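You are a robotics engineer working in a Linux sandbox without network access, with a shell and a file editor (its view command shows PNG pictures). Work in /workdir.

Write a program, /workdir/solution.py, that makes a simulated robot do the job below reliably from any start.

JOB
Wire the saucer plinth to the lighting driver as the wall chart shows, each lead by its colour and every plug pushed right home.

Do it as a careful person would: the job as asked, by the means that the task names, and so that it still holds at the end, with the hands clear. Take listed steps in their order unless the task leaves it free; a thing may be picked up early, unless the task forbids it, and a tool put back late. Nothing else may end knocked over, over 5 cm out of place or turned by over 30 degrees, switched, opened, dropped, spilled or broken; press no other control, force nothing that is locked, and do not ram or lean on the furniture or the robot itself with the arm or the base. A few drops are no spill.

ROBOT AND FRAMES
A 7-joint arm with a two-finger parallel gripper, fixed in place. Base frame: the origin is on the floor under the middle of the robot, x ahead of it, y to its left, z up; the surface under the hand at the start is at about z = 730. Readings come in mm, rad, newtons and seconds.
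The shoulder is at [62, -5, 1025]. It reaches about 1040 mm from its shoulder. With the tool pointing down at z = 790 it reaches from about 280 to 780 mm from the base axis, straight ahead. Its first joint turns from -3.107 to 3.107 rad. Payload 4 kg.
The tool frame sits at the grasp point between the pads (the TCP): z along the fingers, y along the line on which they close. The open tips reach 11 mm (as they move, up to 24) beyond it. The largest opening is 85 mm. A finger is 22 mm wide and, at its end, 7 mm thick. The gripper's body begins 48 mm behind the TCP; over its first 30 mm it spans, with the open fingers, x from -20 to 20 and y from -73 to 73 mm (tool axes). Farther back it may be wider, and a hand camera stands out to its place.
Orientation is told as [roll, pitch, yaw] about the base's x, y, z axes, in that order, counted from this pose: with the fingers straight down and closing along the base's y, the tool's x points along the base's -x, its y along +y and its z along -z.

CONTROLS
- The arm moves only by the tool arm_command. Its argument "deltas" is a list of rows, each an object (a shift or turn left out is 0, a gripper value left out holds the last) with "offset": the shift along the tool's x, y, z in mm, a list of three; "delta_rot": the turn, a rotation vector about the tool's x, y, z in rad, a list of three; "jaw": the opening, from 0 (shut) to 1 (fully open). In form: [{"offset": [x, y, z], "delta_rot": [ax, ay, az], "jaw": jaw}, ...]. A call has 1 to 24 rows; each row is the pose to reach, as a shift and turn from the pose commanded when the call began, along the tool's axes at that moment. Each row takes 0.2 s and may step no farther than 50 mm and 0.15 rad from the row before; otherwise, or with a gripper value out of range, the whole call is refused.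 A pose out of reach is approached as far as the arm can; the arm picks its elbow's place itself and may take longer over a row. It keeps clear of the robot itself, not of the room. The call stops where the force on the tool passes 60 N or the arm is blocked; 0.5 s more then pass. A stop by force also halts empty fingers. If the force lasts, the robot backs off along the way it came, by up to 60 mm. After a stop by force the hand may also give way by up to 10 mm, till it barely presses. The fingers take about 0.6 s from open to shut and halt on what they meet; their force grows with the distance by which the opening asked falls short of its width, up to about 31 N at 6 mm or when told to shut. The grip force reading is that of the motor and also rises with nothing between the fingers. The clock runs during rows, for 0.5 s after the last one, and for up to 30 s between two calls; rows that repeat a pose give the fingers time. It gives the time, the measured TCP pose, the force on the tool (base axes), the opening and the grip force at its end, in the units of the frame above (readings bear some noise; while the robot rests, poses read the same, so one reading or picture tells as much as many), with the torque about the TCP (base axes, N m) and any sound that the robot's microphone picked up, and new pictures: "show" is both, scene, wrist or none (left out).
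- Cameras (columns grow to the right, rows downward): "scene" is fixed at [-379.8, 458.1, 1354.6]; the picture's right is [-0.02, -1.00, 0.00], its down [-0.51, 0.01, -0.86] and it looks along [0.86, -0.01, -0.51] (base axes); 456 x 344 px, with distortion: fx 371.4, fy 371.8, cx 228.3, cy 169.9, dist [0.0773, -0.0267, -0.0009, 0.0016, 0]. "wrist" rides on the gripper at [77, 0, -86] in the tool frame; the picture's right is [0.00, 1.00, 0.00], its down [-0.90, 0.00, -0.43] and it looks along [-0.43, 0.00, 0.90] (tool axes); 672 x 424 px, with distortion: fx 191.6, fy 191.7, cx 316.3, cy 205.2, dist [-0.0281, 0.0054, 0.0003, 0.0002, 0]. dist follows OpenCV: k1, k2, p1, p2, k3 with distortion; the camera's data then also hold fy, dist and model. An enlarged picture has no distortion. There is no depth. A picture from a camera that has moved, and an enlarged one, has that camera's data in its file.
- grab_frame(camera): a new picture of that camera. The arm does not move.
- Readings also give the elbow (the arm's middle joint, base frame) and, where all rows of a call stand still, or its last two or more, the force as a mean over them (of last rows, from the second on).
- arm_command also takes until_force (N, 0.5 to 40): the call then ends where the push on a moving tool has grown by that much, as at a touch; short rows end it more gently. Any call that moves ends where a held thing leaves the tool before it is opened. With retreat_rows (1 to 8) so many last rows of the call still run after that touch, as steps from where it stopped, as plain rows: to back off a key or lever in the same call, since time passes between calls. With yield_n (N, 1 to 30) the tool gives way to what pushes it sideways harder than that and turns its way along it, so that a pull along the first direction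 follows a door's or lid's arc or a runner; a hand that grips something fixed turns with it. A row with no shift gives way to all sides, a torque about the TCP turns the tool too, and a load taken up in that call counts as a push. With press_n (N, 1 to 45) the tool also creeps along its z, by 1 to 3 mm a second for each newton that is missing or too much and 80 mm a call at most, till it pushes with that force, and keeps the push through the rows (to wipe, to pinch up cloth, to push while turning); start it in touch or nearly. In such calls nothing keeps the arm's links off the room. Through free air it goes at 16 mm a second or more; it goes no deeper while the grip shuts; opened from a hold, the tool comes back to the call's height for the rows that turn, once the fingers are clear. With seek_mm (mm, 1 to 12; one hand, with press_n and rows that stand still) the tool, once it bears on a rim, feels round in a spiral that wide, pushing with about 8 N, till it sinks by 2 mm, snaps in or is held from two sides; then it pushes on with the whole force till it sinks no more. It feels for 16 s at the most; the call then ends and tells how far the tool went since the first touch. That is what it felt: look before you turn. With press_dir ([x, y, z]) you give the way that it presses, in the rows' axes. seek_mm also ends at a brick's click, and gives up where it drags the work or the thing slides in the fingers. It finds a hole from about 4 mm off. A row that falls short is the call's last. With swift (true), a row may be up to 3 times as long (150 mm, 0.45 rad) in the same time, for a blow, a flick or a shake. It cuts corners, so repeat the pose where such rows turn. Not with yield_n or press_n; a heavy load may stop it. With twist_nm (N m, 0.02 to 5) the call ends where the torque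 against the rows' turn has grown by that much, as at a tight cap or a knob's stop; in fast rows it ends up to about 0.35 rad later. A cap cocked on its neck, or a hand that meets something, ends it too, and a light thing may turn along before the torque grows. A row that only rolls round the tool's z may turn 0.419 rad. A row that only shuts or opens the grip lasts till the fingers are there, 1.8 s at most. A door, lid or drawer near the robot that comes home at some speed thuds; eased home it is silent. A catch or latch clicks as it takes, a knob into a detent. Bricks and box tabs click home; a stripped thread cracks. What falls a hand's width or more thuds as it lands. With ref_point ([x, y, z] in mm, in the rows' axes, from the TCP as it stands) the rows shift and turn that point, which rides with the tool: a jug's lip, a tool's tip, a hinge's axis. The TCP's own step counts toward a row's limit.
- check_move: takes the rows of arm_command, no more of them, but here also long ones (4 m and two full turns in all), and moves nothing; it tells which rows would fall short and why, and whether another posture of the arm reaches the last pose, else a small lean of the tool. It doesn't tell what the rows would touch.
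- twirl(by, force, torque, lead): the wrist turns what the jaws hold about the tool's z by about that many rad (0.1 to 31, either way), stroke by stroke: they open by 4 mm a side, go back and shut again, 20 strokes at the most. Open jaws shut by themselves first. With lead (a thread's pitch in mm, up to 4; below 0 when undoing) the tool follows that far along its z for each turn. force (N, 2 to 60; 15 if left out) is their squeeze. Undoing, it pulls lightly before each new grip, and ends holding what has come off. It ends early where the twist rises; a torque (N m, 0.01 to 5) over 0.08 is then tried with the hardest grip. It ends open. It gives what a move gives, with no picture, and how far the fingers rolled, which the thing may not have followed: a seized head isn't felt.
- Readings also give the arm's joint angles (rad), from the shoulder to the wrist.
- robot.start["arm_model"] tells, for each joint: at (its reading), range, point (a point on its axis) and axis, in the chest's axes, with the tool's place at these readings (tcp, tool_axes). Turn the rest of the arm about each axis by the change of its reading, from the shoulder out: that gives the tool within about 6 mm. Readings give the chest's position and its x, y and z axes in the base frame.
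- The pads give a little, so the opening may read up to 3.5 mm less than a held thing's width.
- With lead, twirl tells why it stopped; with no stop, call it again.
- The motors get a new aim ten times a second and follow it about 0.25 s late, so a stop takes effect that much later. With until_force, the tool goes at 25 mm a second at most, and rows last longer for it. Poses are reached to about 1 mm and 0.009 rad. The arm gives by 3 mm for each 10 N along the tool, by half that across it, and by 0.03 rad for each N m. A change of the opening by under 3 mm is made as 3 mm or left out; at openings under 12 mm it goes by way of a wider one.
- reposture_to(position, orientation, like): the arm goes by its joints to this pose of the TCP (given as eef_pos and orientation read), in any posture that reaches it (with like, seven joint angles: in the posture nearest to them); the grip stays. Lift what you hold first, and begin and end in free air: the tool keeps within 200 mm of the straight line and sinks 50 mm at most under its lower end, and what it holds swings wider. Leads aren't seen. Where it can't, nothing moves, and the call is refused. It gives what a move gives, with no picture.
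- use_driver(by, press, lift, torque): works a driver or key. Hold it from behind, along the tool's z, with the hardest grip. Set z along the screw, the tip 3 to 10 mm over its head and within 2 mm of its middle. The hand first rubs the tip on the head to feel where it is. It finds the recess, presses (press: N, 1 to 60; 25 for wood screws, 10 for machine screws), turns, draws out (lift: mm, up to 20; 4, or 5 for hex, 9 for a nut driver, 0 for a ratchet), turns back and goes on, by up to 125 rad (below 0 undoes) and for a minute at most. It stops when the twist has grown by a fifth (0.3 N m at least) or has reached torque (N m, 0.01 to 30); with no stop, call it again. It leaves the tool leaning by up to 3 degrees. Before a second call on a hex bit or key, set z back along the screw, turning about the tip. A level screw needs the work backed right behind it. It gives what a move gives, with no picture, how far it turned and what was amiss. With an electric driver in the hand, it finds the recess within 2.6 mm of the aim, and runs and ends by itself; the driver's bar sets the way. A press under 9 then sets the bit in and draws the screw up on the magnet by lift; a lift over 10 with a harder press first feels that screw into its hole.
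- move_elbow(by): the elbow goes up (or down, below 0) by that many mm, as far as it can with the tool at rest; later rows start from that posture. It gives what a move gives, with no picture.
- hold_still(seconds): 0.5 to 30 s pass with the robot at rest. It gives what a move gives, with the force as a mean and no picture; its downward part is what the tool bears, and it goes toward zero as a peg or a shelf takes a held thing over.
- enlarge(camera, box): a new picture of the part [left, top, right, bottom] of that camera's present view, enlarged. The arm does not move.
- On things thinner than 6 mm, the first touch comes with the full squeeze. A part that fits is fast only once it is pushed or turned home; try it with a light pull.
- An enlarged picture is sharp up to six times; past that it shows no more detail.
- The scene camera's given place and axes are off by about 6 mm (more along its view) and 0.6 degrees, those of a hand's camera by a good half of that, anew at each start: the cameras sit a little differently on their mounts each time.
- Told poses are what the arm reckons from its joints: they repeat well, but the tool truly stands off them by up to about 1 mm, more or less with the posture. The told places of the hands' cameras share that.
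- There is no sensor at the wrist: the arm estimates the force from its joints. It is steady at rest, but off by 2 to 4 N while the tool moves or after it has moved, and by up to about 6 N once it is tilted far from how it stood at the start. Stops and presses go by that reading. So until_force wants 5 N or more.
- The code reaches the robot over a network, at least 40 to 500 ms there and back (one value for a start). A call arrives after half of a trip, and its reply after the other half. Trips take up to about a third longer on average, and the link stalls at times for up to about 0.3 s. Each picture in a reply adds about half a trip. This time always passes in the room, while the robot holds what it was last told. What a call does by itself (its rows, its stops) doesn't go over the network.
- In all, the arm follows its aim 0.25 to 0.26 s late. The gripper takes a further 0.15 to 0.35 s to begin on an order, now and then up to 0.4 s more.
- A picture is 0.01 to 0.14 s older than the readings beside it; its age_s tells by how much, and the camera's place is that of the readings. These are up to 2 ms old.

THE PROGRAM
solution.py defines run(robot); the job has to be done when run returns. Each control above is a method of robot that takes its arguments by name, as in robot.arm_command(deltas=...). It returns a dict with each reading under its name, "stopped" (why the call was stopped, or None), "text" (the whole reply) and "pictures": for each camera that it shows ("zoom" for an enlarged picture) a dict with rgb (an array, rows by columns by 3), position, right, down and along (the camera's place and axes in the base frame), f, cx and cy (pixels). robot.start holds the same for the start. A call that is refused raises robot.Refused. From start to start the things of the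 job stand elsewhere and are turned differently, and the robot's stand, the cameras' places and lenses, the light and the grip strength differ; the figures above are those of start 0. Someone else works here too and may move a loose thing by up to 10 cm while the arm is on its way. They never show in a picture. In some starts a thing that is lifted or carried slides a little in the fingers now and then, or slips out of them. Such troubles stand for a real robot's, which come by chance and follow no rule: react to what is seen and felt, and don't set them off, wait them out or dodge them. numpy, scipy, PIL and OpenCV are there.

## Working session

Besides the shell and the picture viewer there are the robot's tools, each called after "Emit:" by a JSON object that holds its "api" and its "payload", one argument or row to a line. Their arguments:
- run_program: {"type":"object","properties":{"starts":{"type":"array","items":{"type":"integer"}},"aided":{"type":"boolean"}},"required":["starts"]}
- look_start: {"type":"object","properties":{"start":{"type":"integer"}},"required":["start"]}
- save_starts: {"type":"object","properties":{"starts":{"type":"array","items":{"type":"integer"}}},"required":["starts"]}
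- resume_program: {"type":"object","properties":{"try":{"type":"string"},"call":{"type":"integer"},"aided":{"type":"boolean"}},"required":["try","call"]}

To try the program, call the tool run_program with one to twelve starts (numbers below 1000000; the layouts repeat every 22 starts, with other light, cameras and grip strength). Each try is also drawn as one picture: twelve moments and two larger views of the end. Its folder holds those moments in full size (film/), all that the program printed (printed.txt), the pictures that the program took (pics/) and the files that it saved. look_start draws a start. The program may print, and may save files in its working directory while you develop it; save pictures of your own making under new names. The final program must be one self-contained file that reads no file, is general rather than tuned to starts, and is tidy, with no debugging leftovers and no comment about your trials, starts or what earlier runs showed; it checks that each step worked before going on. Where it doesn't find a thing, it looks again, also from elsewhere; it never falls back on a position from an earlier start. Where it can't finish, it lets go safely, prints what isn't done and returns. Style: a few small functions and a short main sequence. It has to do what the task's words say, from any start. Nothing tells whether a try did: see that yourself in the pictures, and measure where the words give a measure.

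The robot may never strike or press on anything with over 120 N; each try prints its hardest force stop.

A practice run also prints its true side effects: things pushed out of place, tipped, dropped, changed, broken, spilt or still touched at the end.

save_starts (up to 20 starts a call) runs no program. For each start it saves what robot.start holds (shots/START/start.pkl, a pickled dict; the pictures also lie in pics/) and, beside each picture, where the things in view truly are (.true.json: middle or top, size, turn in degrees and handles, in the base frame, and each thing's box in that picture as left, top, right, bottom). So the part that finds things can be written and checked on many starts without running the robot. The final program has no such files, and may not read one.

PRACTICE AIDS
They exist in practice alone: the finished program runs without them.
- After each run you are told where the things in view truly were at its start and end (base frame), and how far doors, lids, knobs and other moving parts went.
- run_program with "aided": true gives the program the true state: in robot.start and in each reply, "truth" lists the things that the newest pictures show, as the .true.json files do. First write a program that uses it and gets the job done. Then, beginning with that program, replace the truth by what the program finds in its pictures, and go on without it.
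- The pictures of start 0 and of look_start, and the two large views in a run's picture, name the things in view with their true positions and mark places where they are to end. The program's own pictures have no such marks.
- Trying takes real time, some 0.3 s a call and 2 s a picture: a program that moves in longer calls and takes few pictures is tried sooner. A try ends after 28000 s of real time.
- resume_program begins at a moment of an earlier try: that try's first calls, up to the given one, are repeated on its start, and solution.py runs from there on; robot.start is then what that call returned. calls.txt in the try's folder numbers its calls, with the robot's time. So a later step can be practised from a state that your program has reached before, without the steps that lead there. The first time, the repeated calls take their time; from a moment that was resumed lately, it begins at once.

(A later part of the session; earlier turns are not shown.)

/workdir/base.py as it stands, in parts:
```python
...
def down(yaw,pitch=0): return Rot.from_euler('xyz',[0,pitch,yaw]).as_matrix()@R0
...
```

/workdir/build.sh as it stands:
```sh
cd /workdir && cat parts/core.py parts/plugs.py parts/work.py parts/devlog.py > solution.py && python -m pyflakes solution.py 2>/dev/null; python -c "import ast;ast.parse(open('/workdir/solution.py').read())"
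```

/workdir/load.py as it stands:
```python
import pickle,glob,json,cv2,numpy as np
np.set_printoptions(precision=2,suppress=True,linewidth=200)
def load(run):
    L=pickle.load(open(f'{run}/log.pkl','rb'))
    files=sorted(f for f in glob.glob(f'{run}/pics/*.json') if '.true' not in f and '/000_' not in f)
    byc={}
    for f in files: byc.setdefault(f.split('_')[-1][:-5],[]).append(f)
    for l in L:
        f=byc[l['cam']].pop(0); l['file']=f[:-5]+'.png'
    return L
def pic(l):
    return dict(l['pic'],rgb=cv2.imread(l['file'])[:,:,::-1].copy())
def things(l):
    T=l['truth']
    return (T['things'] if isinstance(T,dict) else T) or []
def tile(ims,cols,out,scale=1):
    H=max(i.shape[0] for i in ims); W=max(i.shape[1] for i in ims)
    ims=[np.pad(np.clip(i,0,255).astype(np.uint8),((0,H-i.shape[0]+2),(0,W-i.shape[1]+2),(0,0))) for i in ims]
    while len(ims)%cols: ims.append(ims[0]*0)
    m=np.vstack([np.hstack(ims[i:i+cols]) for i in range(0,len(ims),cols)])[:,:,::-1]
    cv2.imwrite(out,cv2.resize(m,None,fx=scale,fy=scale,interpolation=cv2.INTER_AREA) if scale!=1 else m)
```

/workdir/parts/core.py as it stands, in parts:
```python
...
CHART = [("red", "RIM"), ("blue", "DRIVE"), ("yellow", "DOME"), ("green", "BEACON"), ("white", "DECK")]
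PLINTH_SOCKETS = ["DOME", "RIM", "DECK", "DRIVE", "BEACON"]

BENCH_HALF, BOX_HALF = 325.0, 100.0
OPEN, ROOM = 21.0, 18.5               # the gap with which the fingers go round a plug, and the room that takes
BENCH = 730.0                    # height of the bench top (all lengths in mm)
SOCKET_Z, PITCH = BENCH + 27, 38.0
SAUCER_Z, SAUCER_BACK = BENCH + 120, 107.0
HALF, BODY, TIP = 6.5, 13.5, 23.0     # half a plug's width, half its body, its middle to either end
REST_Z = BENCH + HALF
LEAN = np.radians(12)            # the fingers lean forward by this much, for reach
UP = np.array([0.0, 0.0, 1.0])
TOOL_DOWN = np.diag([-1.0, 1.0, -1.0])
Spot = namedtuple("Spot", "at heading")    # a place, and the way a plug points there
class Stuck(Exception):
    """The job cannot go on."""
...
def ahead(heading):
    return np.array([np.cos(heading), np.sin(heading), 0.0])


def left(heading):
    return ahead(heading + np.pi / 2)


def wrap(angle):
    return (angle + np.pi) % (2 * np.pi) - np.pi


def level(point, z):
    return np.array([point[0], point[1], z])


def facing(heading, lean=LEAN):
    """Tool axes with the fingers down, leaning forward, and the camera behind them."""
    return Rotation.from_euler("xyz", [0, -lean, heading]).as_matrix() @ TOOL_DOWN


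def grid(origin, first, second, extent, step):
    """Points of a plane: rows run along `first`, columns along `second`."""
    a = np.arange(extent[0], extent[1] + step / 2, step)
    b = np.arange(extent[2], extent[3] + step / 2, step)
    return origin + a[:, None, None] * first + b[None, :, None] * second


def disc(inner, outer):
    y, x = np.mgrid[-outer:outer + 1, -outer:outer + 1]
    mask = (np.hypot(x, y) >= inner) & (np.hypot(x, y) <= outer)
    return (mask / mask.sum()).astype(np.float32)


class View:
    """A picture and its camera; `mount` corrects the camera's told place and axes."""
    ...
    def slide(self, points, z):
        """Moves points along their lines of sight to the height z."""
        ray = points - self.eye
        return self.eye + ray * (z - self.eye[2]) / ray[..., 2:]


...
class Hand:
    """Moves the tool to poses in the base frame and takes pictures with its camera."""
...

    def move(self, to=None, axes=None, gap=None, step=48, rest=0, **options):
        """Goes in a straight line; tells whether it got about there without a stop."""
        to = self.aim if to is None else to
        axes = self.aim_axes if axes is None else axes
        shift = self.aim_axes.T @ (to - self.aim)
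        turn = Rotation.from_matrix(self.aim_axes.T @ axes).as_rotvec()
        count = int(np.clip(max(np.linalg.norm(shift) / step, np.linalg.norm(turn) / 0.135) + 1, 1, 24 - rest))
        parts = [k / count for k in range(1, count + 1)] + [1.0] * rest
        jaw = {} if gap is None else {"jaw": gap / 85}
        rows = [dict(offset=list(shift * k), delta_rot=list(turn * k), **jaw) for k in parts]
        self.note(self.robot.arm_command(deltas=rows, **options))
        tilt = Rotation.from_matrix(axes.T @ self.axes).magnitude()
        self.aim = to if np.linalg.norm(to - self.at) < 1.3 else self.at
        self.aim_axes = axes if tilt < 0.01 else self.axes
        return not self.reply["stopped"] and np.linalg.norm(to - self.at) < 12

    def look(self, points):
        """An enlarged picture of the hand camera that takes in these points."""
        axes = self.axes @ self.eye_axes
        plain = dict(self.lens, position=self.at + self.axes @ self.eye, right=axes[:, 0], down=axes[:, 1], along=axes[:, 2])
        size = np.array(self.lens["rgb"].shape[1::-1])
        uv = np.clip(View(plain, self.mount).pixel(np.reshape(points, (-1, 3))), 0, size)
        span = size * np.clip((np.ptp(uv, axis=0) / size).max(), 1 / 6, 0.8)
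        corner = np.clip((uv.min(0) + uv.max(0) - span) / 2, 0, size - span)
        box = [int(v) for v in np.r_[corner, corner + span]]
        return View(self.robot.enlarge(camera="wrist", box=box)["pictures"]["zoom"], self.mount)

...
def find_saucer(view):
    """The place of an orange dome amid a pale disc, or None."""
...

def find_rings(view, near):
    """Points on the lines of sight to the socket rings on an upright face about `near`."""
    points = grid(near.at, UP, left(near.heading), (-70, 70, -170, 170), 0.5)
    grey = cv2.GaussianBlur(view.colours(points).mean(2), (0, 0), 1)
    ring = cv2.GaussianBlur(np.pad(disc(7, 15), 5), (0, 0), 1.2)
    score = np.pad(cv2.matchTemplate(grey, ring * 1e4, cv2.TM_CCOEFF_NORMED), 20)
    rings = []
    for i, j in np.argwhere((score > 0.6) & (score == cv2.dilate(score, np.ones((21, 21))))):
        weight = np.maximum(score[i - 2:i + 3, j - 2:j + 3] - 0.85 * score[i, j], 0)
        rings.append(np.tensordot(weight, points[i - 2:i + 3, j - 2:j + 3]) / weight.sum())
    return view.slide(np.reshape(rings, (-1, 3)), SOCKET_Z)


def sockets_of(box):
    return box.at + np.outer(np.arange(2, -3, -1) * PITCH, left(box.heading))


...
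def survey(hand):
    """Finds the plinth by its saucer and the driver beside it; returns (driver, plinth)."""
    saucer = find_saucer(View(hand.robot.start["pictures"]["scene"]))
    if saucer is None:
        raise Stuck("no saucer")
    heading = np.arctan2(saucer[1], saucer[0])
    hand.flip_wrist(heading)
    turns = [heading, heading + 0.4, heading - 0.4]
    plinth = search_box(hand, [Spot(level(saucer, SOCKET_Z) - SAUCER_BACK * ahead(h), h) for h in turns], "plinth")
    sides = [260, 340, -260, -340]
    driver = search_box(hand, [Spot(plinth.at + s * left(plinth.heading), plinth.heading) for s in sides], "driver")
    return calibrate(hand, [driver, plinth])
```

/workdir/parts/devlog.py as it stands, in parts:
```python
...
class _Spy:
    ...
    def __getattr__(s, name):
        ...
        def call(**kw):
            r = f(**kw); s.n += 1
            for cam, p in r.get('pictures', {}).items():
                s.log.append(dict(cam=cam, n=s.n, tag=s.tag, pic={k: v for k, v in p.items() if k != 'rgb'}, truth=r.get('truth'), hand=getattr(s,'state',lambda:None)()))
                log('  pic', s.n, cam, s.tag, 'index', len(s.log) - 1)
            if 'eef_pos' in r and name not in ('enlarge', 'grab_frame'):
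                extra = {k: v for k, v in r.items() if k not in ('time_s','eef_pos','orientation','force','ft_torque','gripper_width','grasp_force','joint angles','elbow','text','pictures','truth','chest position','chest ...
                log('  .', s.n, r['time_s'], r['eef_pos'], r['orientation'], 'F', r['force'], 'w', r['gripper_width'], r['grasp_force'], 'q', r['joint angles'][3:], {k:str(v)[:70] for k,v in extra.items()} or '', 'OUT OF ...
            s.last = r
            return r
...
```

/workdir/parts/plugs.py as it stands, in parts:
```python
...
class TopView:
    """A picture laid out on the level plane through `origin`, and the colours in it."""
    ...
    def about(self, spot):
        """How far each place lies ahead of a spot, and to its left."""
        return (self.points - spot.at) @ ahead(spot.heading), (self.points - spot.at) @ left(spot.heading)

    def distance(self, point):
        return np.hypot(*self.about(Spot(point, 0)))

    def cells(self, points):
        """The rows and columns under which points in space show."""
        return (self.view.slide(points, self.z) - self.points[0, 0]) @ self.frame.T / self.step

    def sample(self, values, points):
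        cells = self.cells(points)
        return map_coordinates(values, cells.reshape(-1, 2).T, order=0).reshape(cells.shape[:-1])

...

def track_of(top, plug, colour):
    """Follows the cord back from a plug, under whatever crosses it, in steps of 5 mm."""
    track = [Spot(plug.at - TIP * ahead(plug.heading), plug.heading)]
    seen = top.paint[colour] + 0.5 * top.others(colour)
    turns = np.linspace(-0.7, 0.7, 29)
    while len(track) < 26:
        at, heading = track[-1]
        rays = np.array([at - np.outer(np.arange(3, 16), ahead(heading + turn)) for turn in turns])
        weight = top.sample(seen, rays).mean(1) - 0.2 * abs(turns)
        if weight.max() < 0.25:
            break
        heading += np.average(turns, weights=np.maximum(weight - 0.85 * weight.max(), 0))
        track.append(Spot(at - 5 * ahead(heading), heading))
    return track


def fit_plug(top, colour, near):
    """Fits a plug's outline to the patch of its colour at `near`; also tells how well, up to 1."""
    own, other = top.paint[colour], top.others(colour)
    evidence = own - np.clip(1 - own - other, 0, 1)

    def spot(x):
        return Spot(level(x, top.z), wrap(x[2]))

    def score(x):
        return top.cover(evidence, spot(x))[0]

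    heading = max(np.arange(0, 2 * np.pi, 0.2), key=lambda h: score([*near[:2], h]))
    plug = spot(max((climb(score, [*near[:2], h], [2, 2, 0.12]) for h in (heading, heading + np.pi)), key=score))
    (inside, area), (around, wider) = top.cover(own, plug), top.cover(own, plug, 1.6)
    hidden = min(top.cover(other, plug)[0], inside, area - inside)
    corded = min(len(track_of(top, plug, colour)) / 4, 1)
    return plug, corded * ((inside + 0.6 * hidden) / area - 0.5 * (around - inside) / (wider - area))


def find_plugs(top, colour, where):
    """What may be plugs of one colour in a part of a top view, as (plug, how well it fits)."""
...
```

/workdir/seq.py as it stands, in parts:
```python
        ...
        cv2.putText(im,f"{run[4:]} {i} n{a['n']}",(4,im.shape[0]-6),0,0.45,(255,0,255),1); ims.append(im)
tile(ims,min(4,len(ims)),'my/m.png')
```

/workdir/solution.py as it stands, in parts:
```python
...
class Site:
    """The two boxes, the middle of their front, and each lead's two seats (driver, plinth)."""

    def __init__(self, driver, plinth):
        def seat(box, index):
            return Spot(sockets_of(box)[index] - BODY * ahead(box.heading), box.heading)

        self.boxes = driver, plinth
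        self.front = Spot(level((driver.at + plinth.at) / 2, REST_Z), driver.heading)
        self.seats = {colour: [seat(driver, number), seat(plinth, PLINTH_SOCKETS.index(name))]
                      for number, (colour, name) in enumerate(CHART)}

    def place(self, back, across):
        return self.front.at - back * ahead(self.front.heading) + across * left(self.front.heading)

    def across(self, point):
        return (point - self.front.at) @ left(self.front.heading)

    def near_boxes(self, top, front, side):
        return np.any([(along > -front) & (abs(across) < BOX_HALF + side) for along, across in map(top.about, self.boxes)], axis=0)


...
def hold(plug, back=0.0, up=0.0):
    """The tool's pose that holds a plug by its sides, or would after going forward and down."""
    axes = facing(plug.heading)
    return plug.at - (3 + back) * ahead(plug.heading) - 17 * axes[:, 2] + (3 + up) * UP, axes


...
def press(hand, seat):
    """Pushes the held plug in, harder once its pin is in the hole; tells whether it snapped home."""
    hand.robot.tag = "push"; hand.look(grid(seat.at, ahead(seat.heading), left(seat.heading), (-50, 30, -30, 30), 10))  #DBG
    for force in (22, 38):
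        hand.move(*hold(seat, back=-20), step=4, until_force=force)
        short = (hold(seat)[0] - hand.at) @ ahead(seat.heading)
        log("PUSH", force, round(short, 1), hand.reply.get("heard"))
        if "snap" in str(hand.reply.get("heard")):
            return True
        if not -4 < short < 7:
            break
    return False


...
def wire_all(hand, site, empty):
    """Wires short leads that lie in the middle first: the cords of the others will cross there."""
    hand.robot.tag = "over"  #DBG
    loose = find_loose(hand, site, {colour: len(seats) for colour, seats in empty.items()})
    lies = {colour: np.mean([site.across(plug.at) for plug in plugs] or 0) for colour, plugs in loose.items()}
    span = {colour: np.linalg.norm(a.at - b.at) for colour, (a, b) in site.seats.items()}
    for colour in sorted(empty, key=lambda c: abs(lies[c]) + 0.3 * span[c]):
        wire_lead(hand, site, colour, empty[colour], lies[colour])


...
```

```bash
cd /workdir && cp -r parts parts_v3 && python - <<'E'
import re
p=open('parts/plugs.py').read()
a=p.index('def track_of'); b=p.index('def fit_plug')
p=p[:a]+'''def follow(top, start, colour, steps):
    """Follows a cord backward from a spot, under whatever crosses it, in steps of 5 mm."""
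    track, seen = [start], top.paint[colour] + 0.5 * top.others(colour)
    turns = np.linspace(-0.7, 0.7, 29)
    while len(track) < steps:
        at, heading = track[-1]
        rays = np.array([at - np.outer(np.arange(3, 16), ahead(heading + turn)) for turn in turns])
        weight = top.sample(seen, rays).mean(1) - 0.2 * abs(turns)
        if weight.max() < 0.25:
            break
        heading += np.average(turns, weights=np.maximum(weight - 0.85 * weight.max(), 0))
        track.append(Spot(at - 5 * ahead(heading), heading))
    return track


def nearest_cord(top, plug, colour):
    """The colour of the other lead that comes nearest to a plug, and a spot on it there."""
    pin = top.distance(plug.at + 19 * ahead(plug.heading)) < 7
    merits = {name: cv2.filter2D(paint * ~pin, -1, disc(0, int(2 / top.step))) - top.distance(plug.at) / 60
              for name, paint in top.paint.items() if name != colour}
    other = max(merits, key=lambda name: merits[name].max())
    at, line = top.best(merits[other]), np.arange(-14, 15)
    heading = max(np.arange(0, np.pi, 0.08), key=lambda h: top.sample(top.paint[other], at + np.outer(line, ahead(h))).sum())
    return other, Spot(at, heading)


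'''+p[b:]
p=p.replace("corded = min(len(track_of(top, plug, colour)) / 4, 1)","corded = len(follow(top, behind(plug, TIP), colour, 4)) / 4")
open('parts/plugs.py','w').write(p)

c=open('parts/core.py').read()
c=c.replace('''def wrap(angle):''','''def behind(spot, distance):
    return Spot(spot.at - distance * ahead(spot.heading), spot.heading)


def wrap(angle):''')
c=c.replace('''BENCH_HALF, BOX_HALF = 325.0, 100.0
OPEN, ROOM = 21.0, 18.5               # the gap with which the fingers go round a plug, and the room that takes
BENCH = 730.0                    # height of the bench top (all lengths in mm)
SOCKET_Z, PITCH = BENCH + 27, 38.0
SAUCER_Z, SAUCER_BACK = BENCH + 120, 107.0
HALF, BODY, TIP = 6.5, 13.5, 23.0     # half a plug's width, half its body, its middle to either end
REST_Z = BENCH + HALF
LEAN = np.radians(12)            # the fingers lean forward by this much, for reach
''','''BENCH, BENCH_HALF = 730.0, 325.0            # the bench's height and half its bare width (lengths in mm)
BOX_HALF, SOCKET_Z, PITCH = 100.0, BENCH + 27, 38.0
SAUCER_Z, SAUCER_BACK = BENCH + 120, 107.0
HALF, BODY, TIP = 6.5, 13.5, 23.0           # half a plug's width, half its body, its middle to either end
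REST_Z = BENCH + HALF
OPEN, ROOM = 21.0, 18.5                     # the gap with which the fingers go round a plug, and the room that takes
NEAREST = 350.0                             # a plug nearer than this to the robot's axis is out of reach
LEAN = np.radians(12)                       # the fingers lean forward by this much, for reach
TAUT = 7.0                                  # newtons that tell of a caught cord, too few to pull a plug out
''')
c=c.replace('''    def look(self, points):''','''    def tow(self, to, axes=None):
        """Moves with a lead in the fingers; tells whether it got there without a cord growing taut."""
        return self.move(to, axes, step=14, until_force=TAUT) and np.linalg.norm(self.reply["force"]) < 1.5 * TAUT

    def look(self, points):''')
c=c.replace('''def find_rings(view, near):''','''def search_saucer(hand):
    """Looks for the saucer in the scene picture, else with both cameras from other poses."""
    saucer = find_saucer(View(hand.robot.start["pictures"]["scene"]))
    for heading in (0.4, 1.0, -0.2, -0.8):
        if saucer is None:
            hand.move(level(470 * ahead(heading), BENCH + 330), facing(heading))
        for camera in ("wrist", "scene"):
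            if saucer is None:
                saucer = find_saucer(View(hand.robot.grab_frame(camera=camera)["pictures"][camera]))
    if saucer is None:
        raise Stuck("the saucer plinth was not found")
    return saucer


def find_rings(view, near):''')
c=c.replace('''    saucer = find_saucer(View(hand.robot.start["pictures"]["scene"]))
    if saucer is None:
        raise Stuck("no saucer")
    heading''','''    saucer = search_saucer(hand)
    heading''')
open('parts/core.py','w').write(c)
E
cat > parts/work.py <<'E'


# ---------------------------------------------------------------- looking at the bench

class Site:
    """The two boxes, the middle of their front, and each lead's two seats (driver, plinth)."""

    def __init__(self, driver, plinth):
        def seat(box, index):
            return behind(Spot(sockets_of(box)[index], box.heading), BODY)

        self.boxes = driver, plinth
        self.front = Spot(level((driver.at + plinth.at) / 2, REST_Z), driver.heading)
        self.seats = {colour: [seat(driver, number), seat(plinth, PLINTH_SOCKETS.index(name))]
                      for number, (colour, name) in enumerate(CHART)}

    def place(self, back, across):
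        return behind(self.front, back).at + across * left(self.front.heading)

    def back(self, points):
        return (self.front.at - points) @ ahead(self.front.heading)

    def across(self, points):
        return (points - self.front.at) @ left(self.front.heading)

    def near_boxes(self, top, front, side):
        return np.any([(along > -front) & (abs(across) < BOX_HALF + side) for along, across in map(top.about, self.boxes)], axis=0)

    def is_open(self, points, nearest):
        """Whether places are clear of the boxes and the bench's edges, and not too near the robot."""
        in_reach = np.hypot(points[..., 0], points[..., 1]) > nearest
        return in_reach & (self.back(points) > 75) & (self.back(points) < 280) & (abs(self.across(points)) < 280)


def look_down(hand, site, centre, depth, width, height, back):
    """A top view that reaches so far about `centre`, taken from a little way back."""
    middle, extent = Spot(centre, site.front.heading), (-depth, depth, -width, width)
    axes = facing(middle.heading, 0)
    hand.move(level(behind(middle, back).at, BENCH + height) - axes @ hand.eye, axes)
    view = hand.look(grid(centre, ahead(middle.heading), left(middle.heading), extent, 10))
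    return TopView(view, middle, extent, 0.5 if depth < 80 else 1)


def find_loose(hand, site, empty, side=1):
    """Looks the bench over, closer if need be, for a loose plug for each of the empty seats."""
    wide = [(135, 140 * side, 185, 215, 370), (135, -140 * side, 185, 215, 370)]
    close = [(back, across * side, 125, 140, 300) for back in (50, 240) for across in (250, 85, -85, -250)]
    found = {colour: [] for colour in empty}
    for index, (back, across, depth, width, height) in enumerate(wide + close):
        top = look_down(hand, site, site.place(back, across), depth, width, height, 40)
        where = (abs(site.across(top.points)) < BENCH_HALF) & ~site.near_boxes(top, 5, 0)
        where &= np.pad(np.ones(np.subtract(where.shape, 40), bool), 20)
        for colour, plugs in found.items():
            seated = [top.distance(top.view.slide(seat.at, REST_Z)) < 16 for seat in site.seats[colour]]
            seen = find_plugs(top, colour, where & ~np.any([s for end, s in enumerate(seated) if end not in empty[colour]], axis=0))
            seen = sorted(plugs + seen, key=lambda entry: -entry[1])
            plugs[:] = [(p, fit) for k, (p, fit) in enumerate(seen) if all(np.linalg.norm(p.at - q.at) > 10 for q, _ in seen[:k])]
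        log("FOUND", index, {c: [(p.at[:2].round(), round(f, 2)) for p, f in v] for c, v in found.items()})
        enough = 0.68 if index else 0.8
        if all(sum(fit > enough for _, fit in found[colour]) >= len(ends) for colour, ends in empty.items()):
            break
    return {colour: [plug for plug, fit in found[colour][:len(ends)] if fit > 0.5] for colour, ends in empty.items()}


def room_map(top, site, plug, colour, track):
    """For each place, how far it is from anything but bare wood and this stretch of one lead."""
    own, along, across = np.uint8(top.paint[colour] > 0.6), *top.about(plug)
    fringe = cv2.dilate(own, np.uint8(disc(0, round(1.5 / top.step)) > 0)) > 0
    others = (top.others(colour) > 0.6) & ~fringe & (np.hypot(along - 19, across) > 7)
    own[(abs(along) < TIP + 4) & (abs(across) < HALF + 3)] = 0
    for row, column in np.int32(top.cells(np.array([spot.at for spot in track]))):
        cv2.circle(own, (column, row), int(6 / top.step), 0, -1)
    things = cv2.morphologyEx(own | others, cv2.MORPH_OPEN, np.ones((2, 2))) | site.near_boxes(top, 8, 20)
    return cv2.distanceTransform(1 - things, cv2.DIST_L2, 5).clip(0, 500) * top.step


def look_close(hand, site, plug, colour):
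    """Where a plug lies exactly (None if it is gone), and whether the hand can take it there."""
    top = look_down(hand, site, plug.at, 55, 55, 270, 25)
    plug, fit = (find_plugs(top, colour, top.distance(plug.at) < 16) or [(None, 0)])[0]
    if fit < 0.45:
        return None, False
    room = room_map(top, site, plug, colour, follow(top, behind(plug, TIP), colour, 12))
    log("CLOSE", colour, plug, round(fit, 2), top.sample(room, behind(plug, 3).at).round(1))
    in_reach = np.hypot(*plug.at[:2]) > NEAREST and site.back(behind(plug, 100).at) > -20
    return plug, fit > 0.7 and top.sample(room, behind(plug, 3).at) > ROOM and in_reach


def find_doubtful(hand, site, limit):
    """The (colour, end) of each plug that is not seen in its seat, or stands out by over `limit`."""
    doubtful = []
    hand.robot.tag = "check"; gaps = []  #DBG
    for end, box in enumerate(site.boxes):
        top = look_down(hand, site, behind(box, 30).at, 45, 105, 280, 50)
        for colour, seats in site.seats.items():
            plug, fit = fit_plug(top, colour, seats[end].at)
            off = seats[end].at - plug.at
            there = fit > 0.6 and np.linalg.norm(off) < 5 and abs(wrap(plug.heading - box.heading)) < 0.3
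            gaps.append(f"{colour[0]}{off @ ahead(box.heading):.1f}" + ("" if there else "!"))  #DBG
            if not there or off @ ahead(box.heading) > limit:
                doubtful.append((colour, end))
    log("GAPS", *gaps)
    return doubtful


# ---------------------------------------------------------------- handling plugs

def hold(plug, back=0.0, up=0.0):
    """The tool's pose that holds a plug by its sides, or would after going forward and down."""
    axes = facing(plug.heading)
    return behind(plug, 3 + back).at - 17 * axes[:, 2] + (3 + up) * UP, axes


def holds_plug(hand):
    return abs(hand.reply["gripper_width"] - 2 * HALF) < 1.5


def let_go(hand):
    hand.move(gap=OPEN + 2, rest=2)
    hand.move(hand.aim - 65 * hand.aim_axes[:, 2], step=22)


def pinch(hand, at, axes, gap):
    """Comes down with this gap and shuts the fingers, unless they land on something."""
    hand.move(at + 65 * UP, axes, gap=gap)
    hand.move(at + 22 * UP, axes, step=22)
    hand.move(at, axes, step=8, until_force=12)
    if np.linalg.norm(hand.at - at) > 4:
        log("LANDED", hand.at - at)
        return False
    hand.move(gap=0, rest=2)
    return True


def grip(hand, plug):
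    return pinch(hand, *hold(plug), OPEN) and holds_plug(hand)


def press(hand, seat):
    """Pushes the held plug in, harder once its pin is in the hole; tells whether it snapped home."""
    hand.robot.tag = "push"; hand.look(grid(seat.at, ahead(seat.heading), left(seat.heading), (-50, 30, -30, 30), 10))  #DBG
    for force in (22, 38):
        hand.move(*hold(seat, back=-20), step=4, until_force=force)
        short = (hold(seat)[0] - hand.at) @ ahead(seat.heading)
        log("PUSH", force, round(short, 1), hand.reply.get("heard"))
        if "snap" in str(hand.reply.get("heard")):
            return True
        if not -4 < short < 7:
            break
    return False


def plug_in(hand, plug, seat):
    """Carries the gripped plug to its seat and pushes it home, or else takes it back; tells which."""
    way_back = [hold(plug, up=2)]
    for pose in (hold(plug, 15, 12), hold(plug, 20, 62), hold(seat, 35, 42), hold(seat, 15)):
        if not (hand.tow(*pose) and holds_plug(hand)):
            break
        way_back.insert(0, pose)
    else:
        if press(hand, seat):
            return True
    log("FAILED", len(way_back), hand.reply["gripper_width"], hand.reply["force"])
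    if hand.reply["gripper_width"] > 1:
        for pose in way_back:
            hand.move(*pose, step=14, until_force=12 if pose is way_back[-1] else 40)
    return False


# ---------------------------------------------------------------- freeing a plug

def best_grip(top, site, plug, room, track, tried):
    """A new spot on a cord near the plug that has room for the fingers, and its merit."""
    room = room * ~site.near_boxes(top, 60, 0) * (np.hypot(*top.about(Spot(0 * UP, 0))) > NEAREST - 55)

    def merit(spot):
        again = sum(np.linalg.norm(spot.at - at) < 15 for at in tried)
        return 3 * min(top.sample(room, spot.at), 19) - 0.1 * np.linalg.norm(spot.at - plug.at) - 8 * again

    return max(((merit(spot), spot) for spot in track), key=lambda entry: entry[0])


def plan_draw(top, site, plug, colour, tried):
    """Merit, grip and shifts that draw a plug out by its own cord, to a place with room."""
    track = follow(top, behind(plug, TIP), colour, 36)
    room = room_map(top, site, plug, colour, track)
    merit, cord = best_grip(top, site, plug, room, track[2:] or [behind(plug, 33)], tried)
    tail, forward = cord.at - plug.at, ahead(cord.heading)
    out, stiff = -min(np.linalg.norm(tail) + 10, 100) * forward, np.linalg.norm(tail) < 70
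    liking = stiff * np.minimum(room, 32) - 0.12 * top.distance(plug.at + out) + 0.04 * top.distance(site.place(80, 0))
    allowed = site.is_open(top.points, NEAREST + 20) & site.is_open(top.points + tail, NEAREST - 50)
    shift = top.best(liking + 99 * allowed) - plug.at
    lead_in = [out + 10 * UP, shift + 15 * forward + 35 * UP] if stiff else [shift + 10 * UP]
    return merit, cord, lead_in + [shift + 3 * UP]


def plan_aside(top, site, plug, colour, tried):
    """Merit, grip and shifts that lift the nearest other cord off a plug and lay it aside."""
    other, near = nearest_cord(top, plug, colour)
    track = [spot for turn in (0, np.pi) for spot in follow(top, Spot(near.at, near.heading + turn), other, 20)]
    merit, cord = best_grip(top, site, plug, room_map(top, site, plug, other, track), track, tried)
    away = (near.at - plug.at) / 5 + ahead(plug.heading) + (site.front.at - plug.at) / 300
    shift = np.copysign(50, away @ left(near.heading)) * left(near.heading)
    shift -= max(60 - site.back(cord.at + shift), 0) * ahead(site.front.heading)
    return merit - 5, cord, [25 * UP, shift + 25 * UP, shift + 3 * UP]


def free_plug(hand, site, plug, colour, tried):
    """Moves a hemmed-in plug's cord, or the cord that lies on it; gives way if one is caught."""
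    hand.robot.tag = "clear"  #DBG
    top = look_down(hand, site, behind(plug, 40).at, 140, 140, 330, 10)
    plans = [plan(top, site, plug, colour, tried) for plan in (plan_draw, plan_aside)]
    _, cord, shifts = max(plans, key=lambda plan: plan[0])
    log("CLEAR", "own" if cord is plans[0][1] else "ASIDE", [round(p[0]) for p in plans], "grip", round(np.linalg.norm(cord.at - plug.at)), "by", round(np.linalg.norm(shifts[-1])))
    hand.robot.log[-1]["plan"] = dict(plug=tuple(plug), colour=colour, grip=tuple(cord), shift=shifts[-1])  #DBG
    tried.append(cord.at)
    at, heading = level(cord.at, BENCH + 25), site.front.heading + wrap(2 * (cord.heading - site.front.heading)) / 2
    if pinch(hand, at, facing(heading, 0), 16) and not all(hand.tow(at + shift) for shift in shifts):
        log("TAUT", hand.reply["force"])
        hand.move(at + 3 * UP, step=10)
    log("CORD", hand.reply["gripper_width"])
    let_go(hand)


# ---------------------------------------------------------------- the job

def first_move(site, plugs, seats, ends):
    """Which plug goes to which end next, so that the cord is neither twisted nor dragged far."""
    if len(plugs) == 1:
        return plugs[0], min(ends, key=lambda end: np.linalg.norm(seats[end].at - plugs[0].at))
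    plugs = sorted(plugs, key=lambda plug: -plug.at @ sum(left(p.heading) for p in plugs))

    def trouble(end):
        inward = (site.across(plugs[end].at) - site.across(seats[end].at)) * (1, -1)[end]
        return max(np.linalg.norm(seats[end].at - plugs[1 - end].at) - 300, 0) + 70 * (inward > 10) + 0.05 * abs(inward)

    end = min(ends, key=trouble)
    return plugs[end], end


def wire_lead(hand, site, colour, ends, side):
    """Puts a plug of this colour into its seat at each of these ends."""
    failed, tried = False, []
    for _ in range(12):
        hand.robot.tag = "over"  #DBG
        plugs = find_loose(hand, site, {colour: ends}, np.sign(side) or 1)[colour] if ends else []
        if not plugs:
            return
        plug, end = first_move(site, plugs, site.seats[colour], ends)
        side = site.across(plug.at)
        hand.robot.tag = "near"  #DBG
        plug, free = look_close(hand, site, plug, colour)
        if free and not failed:
            failed = not (grip(hand, plug) and plug_in(hand, plug, site.seats[colour][end]))
            log("FAILED" if failed else "OK", hand.reply["gripper_width"])
            let_go(hand)
            ends = [other for other in ends if failed or other != end]
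        elif plug:
            free_plug(hand, site, plug, colour, tried)
            failed = False


def wire_all(hand, site, empty):
    """Wires short leads that lie in the middle first: the cords of the others will cross there."""
    hand.robot.tag = "over"  #DBG
    loose = find_loose(hand, site, empty)
    lies = {colour: np.mean([site.across(plug.at) for plug in plugs] or 0) for colour, plugs in loose.items()}
    span = {colour: np.linalg.norm(a.at - b.at) for colour, (a, b) in site.seats.items()}
    for colour in sorted(empty, key=lambda c: abs(lies[c]) + 0.3 * span[c]):
        wire_lead(hand, site, colour, empty[colour], lies[colour])


def press_again(hand, site, doubtful):
    """Feels for a plug in each of these seats and pushes it home; returns the empty ends by colour."""
    empty = {}
    for colour, end in doubtful:
        log("REPRESS", colour, end)
        if grip(hand, site.seats[colour][end]):
            press(hand, site.seats[colour][end])
        else:
            empty.setdefault(colour, []).append(end)
        let_go(hand)
    return empty


def wire_and_check(hand):
    """Does the job; returns the (colour, end) of each plug that could not be seen home."""
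    site = Site(*survey(hand))
    hand.boxes = site.boxes  #DBG
    empty = {colour: [0, 1] for colour in site.seats}
    for _ in range(4):
        if empty:
            wire_all(hand, site, empty)
        doubtful = find_doubtful(hand, site, 1.0 if empty else 1.5)
        if not doubtful:
            break
        empty = press_again(hand, site, doubtful)
    hand.robot.tag = "end"; look_down(hand, site, site.place(135, 0), 185, 300, 370, 40)  #DBG
    return doubtful


def run(robot):
    hand = Hand(robot)
    try:
        doubtful = wire_and_check(hand)
    except (Stuck, robot.Refused) as reason:
        print(f"The wiring is not finished: {reason}")
        if hand.reply["gripper_width"] < 2 * HALF + 2:
            hand.move(level(hand.aim, BENCH + 29), step=8, until_force=TAUT)
            let_go(hand)
        return
    for colour, end in doubtful:
        print(f"Not done: the {colour} plug is not seen home in the {('driver', 'plinth')[end]}.")
    if not doubtful:
        print("All five leads are wired and every plug is home.")
E
sed -i 's/^    def move(self, to=None/    def move(self, to=None/' parts/core.py && sh build.sh
cat > t10.py <<'E'
# replay the freeing plans and close looks on logged pictures
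from load import *
import sys,re
def log(*a): pass
exec(open('parts/core.py').read()+open('parts/plugs.py').read()+open('parts/work.py').read())
ims=[]
for arg in sys.argv[1:]:
    run,_,sel=arg.partition('@'); L=load('runs/'+run); D=open(f'runs/{run}/dbg.txt').read()
    for i,l in enumerate(L):
        if l['tag']!='clear' or 'plan' not in l or (sel and str(i) not in sel.split(',')): continue
        site=Site(*[Spot(*b) for b in l['hand']['boxes']]); plug=Spot(*l['plan']['plug'])
        colour=l['plan'].get('colour') or re.search(r'clear index %d\nCLEAR (\w+)'%i,D)[1]
        top=TopView(View(pic(l),l['hand']['mount']),Spot(behind(plug,40).at,site.front.heading),(-140,140,-140,140),1)
        plans=[f(top,site,plug,colour,[]) for f in (plan_draw,plan_aside)]
        im=np.ascontiguousarray(top.rgb.astype(np.uint8)); px=lambda q: tuple(int(v) for v in top.cells(level(q,REST_Z))[::-1])
        best=max(plans,key=lambda p:p[0])
        for p in plans:
            col=(255,0,255) if p is best else (60,60,60)
            cv2.circle(im,px(p[1].at),8,col,1); cv2.arrowedLine(im,px(p[1].at),px(p[1].at+p[2][-1]),col,1)
        cv2.circle(im,px(plug.at),2,(0,0,0),-1)
        im=np.ascontiguousarray(im[::-1,::-1]); cv2.putText(im,f"{run[4:]} {i} {colour[0]} {plans[0][0]:.0f} {plans[1][0]:.0f}",(4,274),0,0.45,(0,0,0),1); ims.append(im)
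tile(ims,min(5,len(ims)),'my/m.png')
E
python t10.py 011_start14 011_start3 011_start9 011_start1
```

```text
(no output)
```

View /workdir/my/m.png

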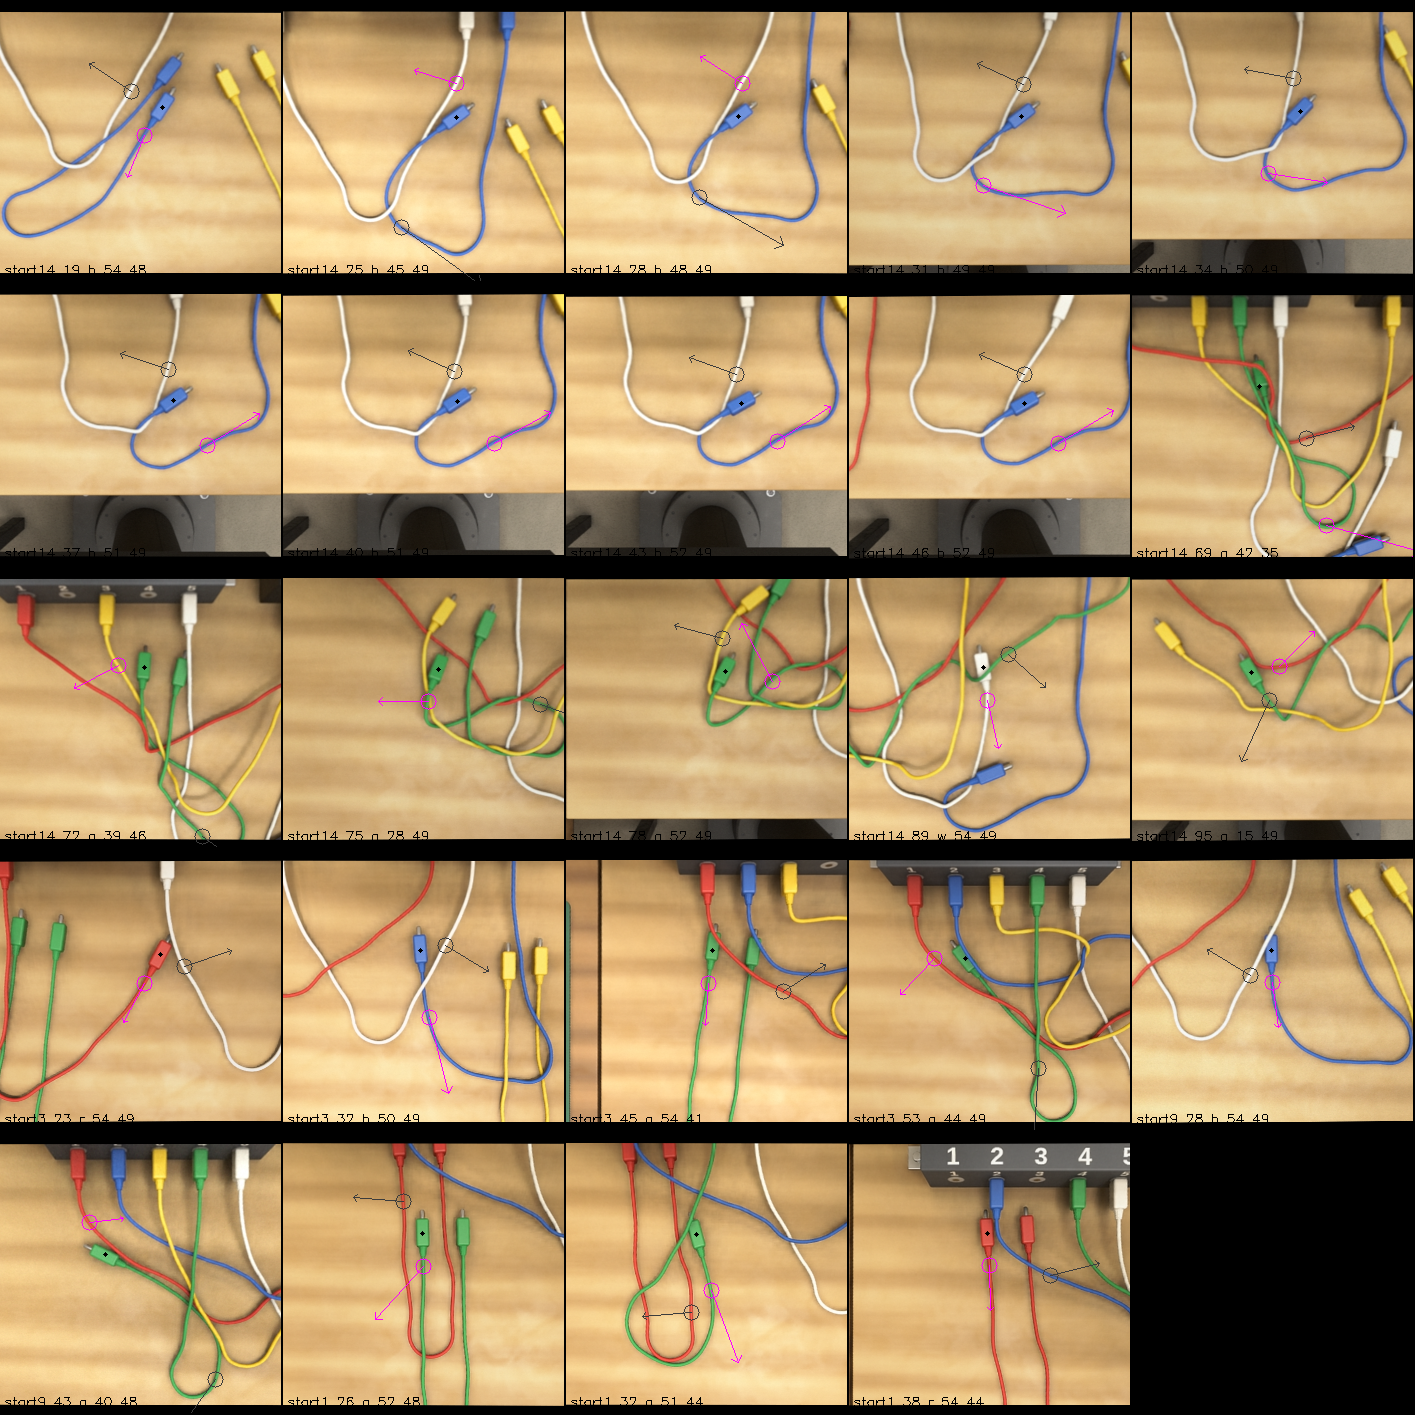

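```bash
cd /workdir && python - <<'E'
w=open('parts/work.py').read()
a=w.index('def best_grip'); b=w.index('def free_plug')
w=w[:a]+'''def best_grip(top, site, room, tracks, tried):
    """The merit, number and spot of the first new place on these tracks with room for the fingers."""
    room = room * ~site.near_boxes(top, 60, 0) * (np.hypot(*top.about(Spot(0 * UP, 0))) > NEAREST - 55)

    def merit(number, spot):
        again = sum(np.linalg.norm(spot.at - at) < 15 for at in tried)
        return 3 * min(top.sample(room, spot.at), 19) - 0.5 * number - 8 * again

    return max(((merit(*place), *place) for track in tracks for place in enumerate(track)), key=lambda entry: entry[0])


def plan_draw(top, site, plug, colour, tried):
    """Merit, grip and shifts that draw a plug out by its own cord, to a place with room."""
    track = follow(top, behind(plug, TIP), colour, 36)
    room = room_map(top, site, plug, colour, track)
    merit, number, cord = best_grip(top, site, room, [track[2:] or [behind(plug, TIP + 10)]], tried)
    forward, stiff = ahead(cord.heading), number < 8
    out = -min(TIP + 20 + 5 * number, 100) * forward
    liking = stiff * np.minimum(room, 32) - 0.12 * top.distance(plug.at + out) + 0.04 * top.distance(site.place(80, 0))
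    allowed = site.is_open(top.points, NEAREST + 20) & site.is_open(top.points + cord.at - plug.at, NEAREST - 50)
    shift = top.best(liking + 99 * allowed) - plug.at
    lead_in = [out + 10 * UP, shift + 15 * forward + 35 * UP] if stiff else [shift + 10 * UP]
    return merit, cord, lead_in + [shift + 3 * UP]


def plan_aside(top, site, plug, colour, tried):
    """Merit, grip and shifts that lift the nearest other cord off a plug and lay it aside."""
    other, near = nearest_cord(top, plug, colour)
    tracks = [follow(top, Spot(near.at, near.heading + turn), other, 20) for turn in (0, np.pi)]
    merit, _, cord = best_grip(top, site, room_map(top, site, plug, other, sum(tracks, [])), tracks, tried)
    away = (near.at - plug.at) / 5 + ahead(plug.heading) + (site.front.at - plug.at) / 300
    shift = np.copysign(50, away @ left(near.heading)) * left(near.heading)
    shift -= max(60 - site.back(cord.at + shift), 0) * ahead(site.front.heading)
    return merit - 2, cord, [25 * UP, shift + 25 * UP, shift + 3 * UP]


'''+w[b:]
w=w.replace('''        plug, end = first_move(site, plugs, site.seats[colour], ends)
        side = site.across(plug.at)
        hand.robot.tag = "near"  #DBG
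        plug, free = look_close(hand, site, plug, colour)
''','''        first, end = first_move(site, plugs, site.seats[colour], ends)
        side = site.across(first.at)
        hand.robot.tag = "near"  #DBG
        for plug in [other for other in plugs if other is not first and len(tried) < 2] + [first]:
            plug, free = look_close(hand, site, plug, colour)
            if plug and not free:
                break
''')
w=w.replace('''    """Puts a plug of this colour into its seat at each of these ends."""''','''    """Frees the loose plugs of one colour and puts them into their seats at these ends."""''')
open('parts/work.py','w').write(w)
E
sh build.sh && python t10.py 011_start14@25,37 011_start3 && cat > brief.sh <<'E'
for d in "$@"; do echo "== $d $(grep '^  \.' $d/dbg.txt | tail -1 | cut -d' ' -f4,5)"; grep -v '^  ' $d/dbg.txt | sed 's/^FOUND \([2-9]\).*/S\1/' | grep -v '^FOUND\|^CAL' | sed 's/Spot(at=array(\[ *\([-0-9]*\)[.0-9 ]*, *\([-0-9]*\)[.0-9 ]*, *736.5 *\]), heading=\(-\?[0-9]*\.[0-9]\{0,1\}\)[0-9e-]*)/h\3/; s/^CLOSE \(.\)[a-z]*/\1/; s/PUSH 22/P/; s/PUSH 38/PP/; s/ snap$//; s/ None$/?/; s/^OK.*/;/; s/^CORD /w/' | tr '\n' '|' | sed 's/|;|/; /g; s/|GAPS/\nGAPS/g; s/; GAPS/\nGAPS/g'; echo; done
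E
```

```text
(no output)
```

Emit:
{"api": "run_program", "payload": {
  "starts": [14,3,9,19],
  "aided": true
}}

```text
start 14: the program ran to its end; ended at 849 s after 417 calls; force stops 0; side effects: none; picture: runs/012_start14/film.png
truly, at the start (base frame, mm): green lead middle [377.0, 280.0, 733.0]; green plug middle [499.0, 304.0, 736.0], turned -88.0 degrees; green plug middle [500.0, 264.0, 736.0], turned -88.0 degrees; red lead middle [358.0, 211.0, 733.0]; red plug middle [482.0, 214.0, 736.0], turned -97.0 degrees; red plug middle [477.0, 175.0, 736.0], turned -97.0 degrees; white lead middle [346.0, 8.0, 733.0]; white plug middle [451.0, 77.0, 736.0], turned -66.0 degrees; white plug middle [466.0, 40.0, 736.0], turned -67.0 degrees; blue lead middle [319.0, 30.0, 734.0]; blue plug middle [436.0, -15.0, 737.0], turned -122.0 degrees; blue plug middle [413.0, -53.0, 737.0], turned -119.0 degrees; yellow lead middle [337.0, -190.0, 732.0]; yellow plug middle [436.0, -116.0, 736.0], turned -62.0 degrees; yellow plug middle [455.0, -151.0, 736.0], turned -62.0 degrees; spacer middle [425.0, -310.0, 743.0], turned -90.0 degrees
truly, at the end (base frame, mm): green lead middle [491.0, 7.0, 754.0]; green plug middle [551.0, 155.0, 756.0], turned -89.0 degrees; green plug middle [551.0, -139.0, 756.0], turned -90.0 degrees; red lead middle [458.0, 116.0, 742.0]; red plug middle [551.0, 269.0, 756.0], turned -90.0 degrees; red plug middle [551.0, -24.0, 756.0], turned -91.0 degrees; white lead middle [442.0, 36.0, 738.0]; white plug middle [551.0, 117.0, 756.0], turned -90.0 degrees; white plug middle [550.0, -63.0, 755.0], turned -91.0 degrees; blue lead middle [493.0, 73.0, 748.0]; blue plug middle [551.0, 231.0, 756.0],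 turned -88.0 degrees; blue plug middle [551.0, -100.0, 756.0], turned -93.0 degrees; yellow lead middle [436.0, 101.0, 742.0]; yellow plug middle [551.0, 193.0, 756.0], turned -90.0 degrees; yellow plug middle [551.0, 13.0, 756.0], turned -90.0 degrees
All five leads are wired and every plug is home.

start 3: the program ran to its end; ended at 774 s after 476 calls; force stops 0; side effects: none; picture: runs/012_start3/film.png
truly, at the start (base frame, mm): green lead middle [76.0, 514.0, 733.0]; green plug middle [162.0, 605.0, 736.0], turned -53.0 degrees; green plug middle [186.0, 573.0, 736.0], turned -53.0 degrees; red lead middle [143.0, 409.0, 733.0]; red plug middle [214.0, 510.0, 736.0], turned -50.0 degrees; red plug middle [246.0, 481.0, 736.0], turned -41.0 degrees; white lead middle [207.0, 427.0, 733.0]; white plug middle [316.0, 489.0, 736.0], turned -65.0 degrees; white plug middle [328.0, 453.0, 736.0], turned -71.0 degrees; blue lead middle [273.0, 255.0, 733.0]; blue plug middle [325.0, 372.0, 736.0], turned -33.0 degrees; blue plug middle [352.0, 345.0, 736.0], turned -35.0 degrees; yellow lead middle [301.0, 207.0, 733.0]; yellow plug middle [374.0, 302.0, 736.0], turned -41.0 degrees; yellow plug middle [401.0, 285.0, 736.0], turned -46.0 degrees; spacer middle [474.0, 106.0, 743.0], turned -45.0 degrees
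truly, at the end (base frame, mm): green lead middle [342.0, 424.0, 754.0]; green plug middle [280.0, 570.0, 756.0], turned -45.0 degrees; green plug middle [488.0, 362.0, 756.0], turned -45.0 degrees; red lead middle [244.0, 479.0, 743.0]; red plug middle [199.0, 651.0, 756.0], turned -45.0 degrees; red plug middle [407.0, 443.0, 756.0], turned -45.0 degrees; white lead middle [276.0, 422.0, 740.0]; white plug middle [307.0, 543.0, 756.0], turned -45.0 degrees; white plug middle [434.0, 416.0, 756.0], turned -45.0 degrees; blue lead middle [281.0, 456.0, 744.0]; blue plug middle [226.0, 624.0, 756.0], turned -45.0 degrees; blue plug middle [460.0, 389.0, 756.0], turned -47.0 degrees; yellow lead middle [236.0, 452.0, 742.0]; yellow plug middle [253.0, 597.0, 756.0], turned -44.0 degrees; yellow plug middle [380.0, 470.0, 756.0], turned -45.0 degrees
All five leads are wired and every plug is home.

start 9: the program ran to its end; ended at 450 s after 260 calls; force stops 0; side effects: none; picture: runs/012_start9/film.png
truly, at the start (base frame, mm): green lead middle [98.0, 512.0, 733.0]; green plug middle [190.0, 596.0, 736.0], turned -57.0 degrees; green plug middle [212.0, 563.0, 736.0], turned -57.0 degrees; red lead middle [182.0, 439.0, 733.0]; red plug middle [261.0, 536.0, 736.0], turned -48.0 degrees; red plug middle [288.0, 506.0, 736.0], turned -48.0 degrees; white lead middle [311.0, 324.0, 732.0]; white plug middle [349.0, 442.0, 736.0], turned -27.0 degrees; white plug middle [384.0, 424.0, 736.0], turned -27.0 degrees; blue lead middle [342.0, 253.0, 732.0]; blue plug middle [413.0, 355.0, 736.0], turned -44.0 degrees; blue plug middle [442.0, 327.0, 736.0], turned -44.0 degrees; yellow lead middle [490.0, 204.0, 732.0]; yellow plug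 middle [507.0, 324.0, 736.0], turned -12.0 degrees; yellow plug middle [546.0, 316.0, 736.0], turned -12.0 degrees; rover middle [-80.0, 589.0, 746.0], turned -37.0 degrees
truly, at the end (base frame, mm): green lead middle [388.0, 400.0, 745.0]; green plug middle [351.0, 570.0, 756.0], turned -45.0 degrees; green plug middle [559.0, 362.0, 756.0], turned -45.0 degrees; red lead middle [300.0, 489.0, 742.0]; red plug middle [270.0, 650.0, 756.0], turned -44.0 degrees; red plug middle [478.0, 443.0, 756.0], turned -46.0 degrees; white lead middle [360.0, 400.0, 739.0]; white plug middle [378.0, 543.0, 756.0], turned -45.0 degrees; white plug middle [505.0, 416.0, 756.0], turned -46.0 degrees; blue lead middle [357.0, 448.0, 744.0]; blue plug middle [297.0, 624.0, 756.0], turned -44.0 degrees; blue plug middle [531.0, 389.0, 756.0], turned -46.0 degrees; yellow lead middle [305.0, 454.0, 742.0]; yellow plug middle [324.0, 597.0, 756.0], turned -44.0 degrees; yellow plug middle [451.0, 470.0, 756.0], turned -45.0 degrees
All five leads are wired and every plug is home.

start 19: the program ran to its end; ended at 575 s after 317 calls; force stops 0; side effects: none; picture: runs/012_start19/film.png
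truly, at the start (base frame, mm): green lead middle [375.0, 404.0, 733.0]; green plug middle [494.0, 363.0, 736.0], turned -128.0 degrees; green plug middle [470.0, 331.0, 736.0], turned -128.0 degrees; red lead middle [355.0, 183.0, 733.0]; red plug middle [454.0, 257.0, 736.0], turned -65.0 degrees; red plug middle [474.0, 223.0, 736.0], turned -65.0 degrees; white lead middle [311.0, 153.0, 734.0]; white plug middle [431.0, 152.0, 737.0], turned -100.0 degrees; white plug middle [433.0, 112.0, 736.0], turned -100.0 degrees; blue lead middle [341.0, -12.0, 732.0]; blue plug middle [444.0, 57.0, 736.0], turned -65.0 degrees; blue plug middle [461.0, 21.0, 736.0], turned -65.0 degrees; yellow lead middle [450.0, -108.0, 732.0]; yellow plug middle [570.0, -142.0, 736.0], turned -115.0 degrees; yellow plug middle [553.0, -178.0, 736.0], turned -115.0 degrees
truly, at the end (base frame, mm): green lead middle [493.0, 53.0, 752.0]; green plug middle [551.0, 205.0, 756.0], turned -89.0 degrees; green plug middle [551.0, -89.0, 756.0], turned -90.0 degrees; red lead middle [477.0, 174.0, 742.0]; red plug middle [551.0, 319.0, 756.0], turned -89.0 degrees; red plug middle [551.0, 26.0, 756.0], turned -91.0 degrees; white lead middle [471.0, 110.0, 744.0]; white plug middle [551.0, 167.0, 756.0], turned -88.0 degrees; white plug middle [551.0, -12.0, 756.0], turned -91.0 degrees; blue lead middle [476.0, 107.0, 745.0]; blue plug middle [550.0, 281.0, 756.0], turned -88.0 degrees; blue plug middle [551.0, -51.0, 756.0], turned -91.0 degrees; yellow lead middle [460.0, 163.0, 752.0]; yellow plug middle [551.0, 243.0, 756.0], turned -90.0 degrees; yellow plug middle [551.0, 64.0, 756.0], turned -91.0 degrees
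All five leads are wired and every plug is home.
```

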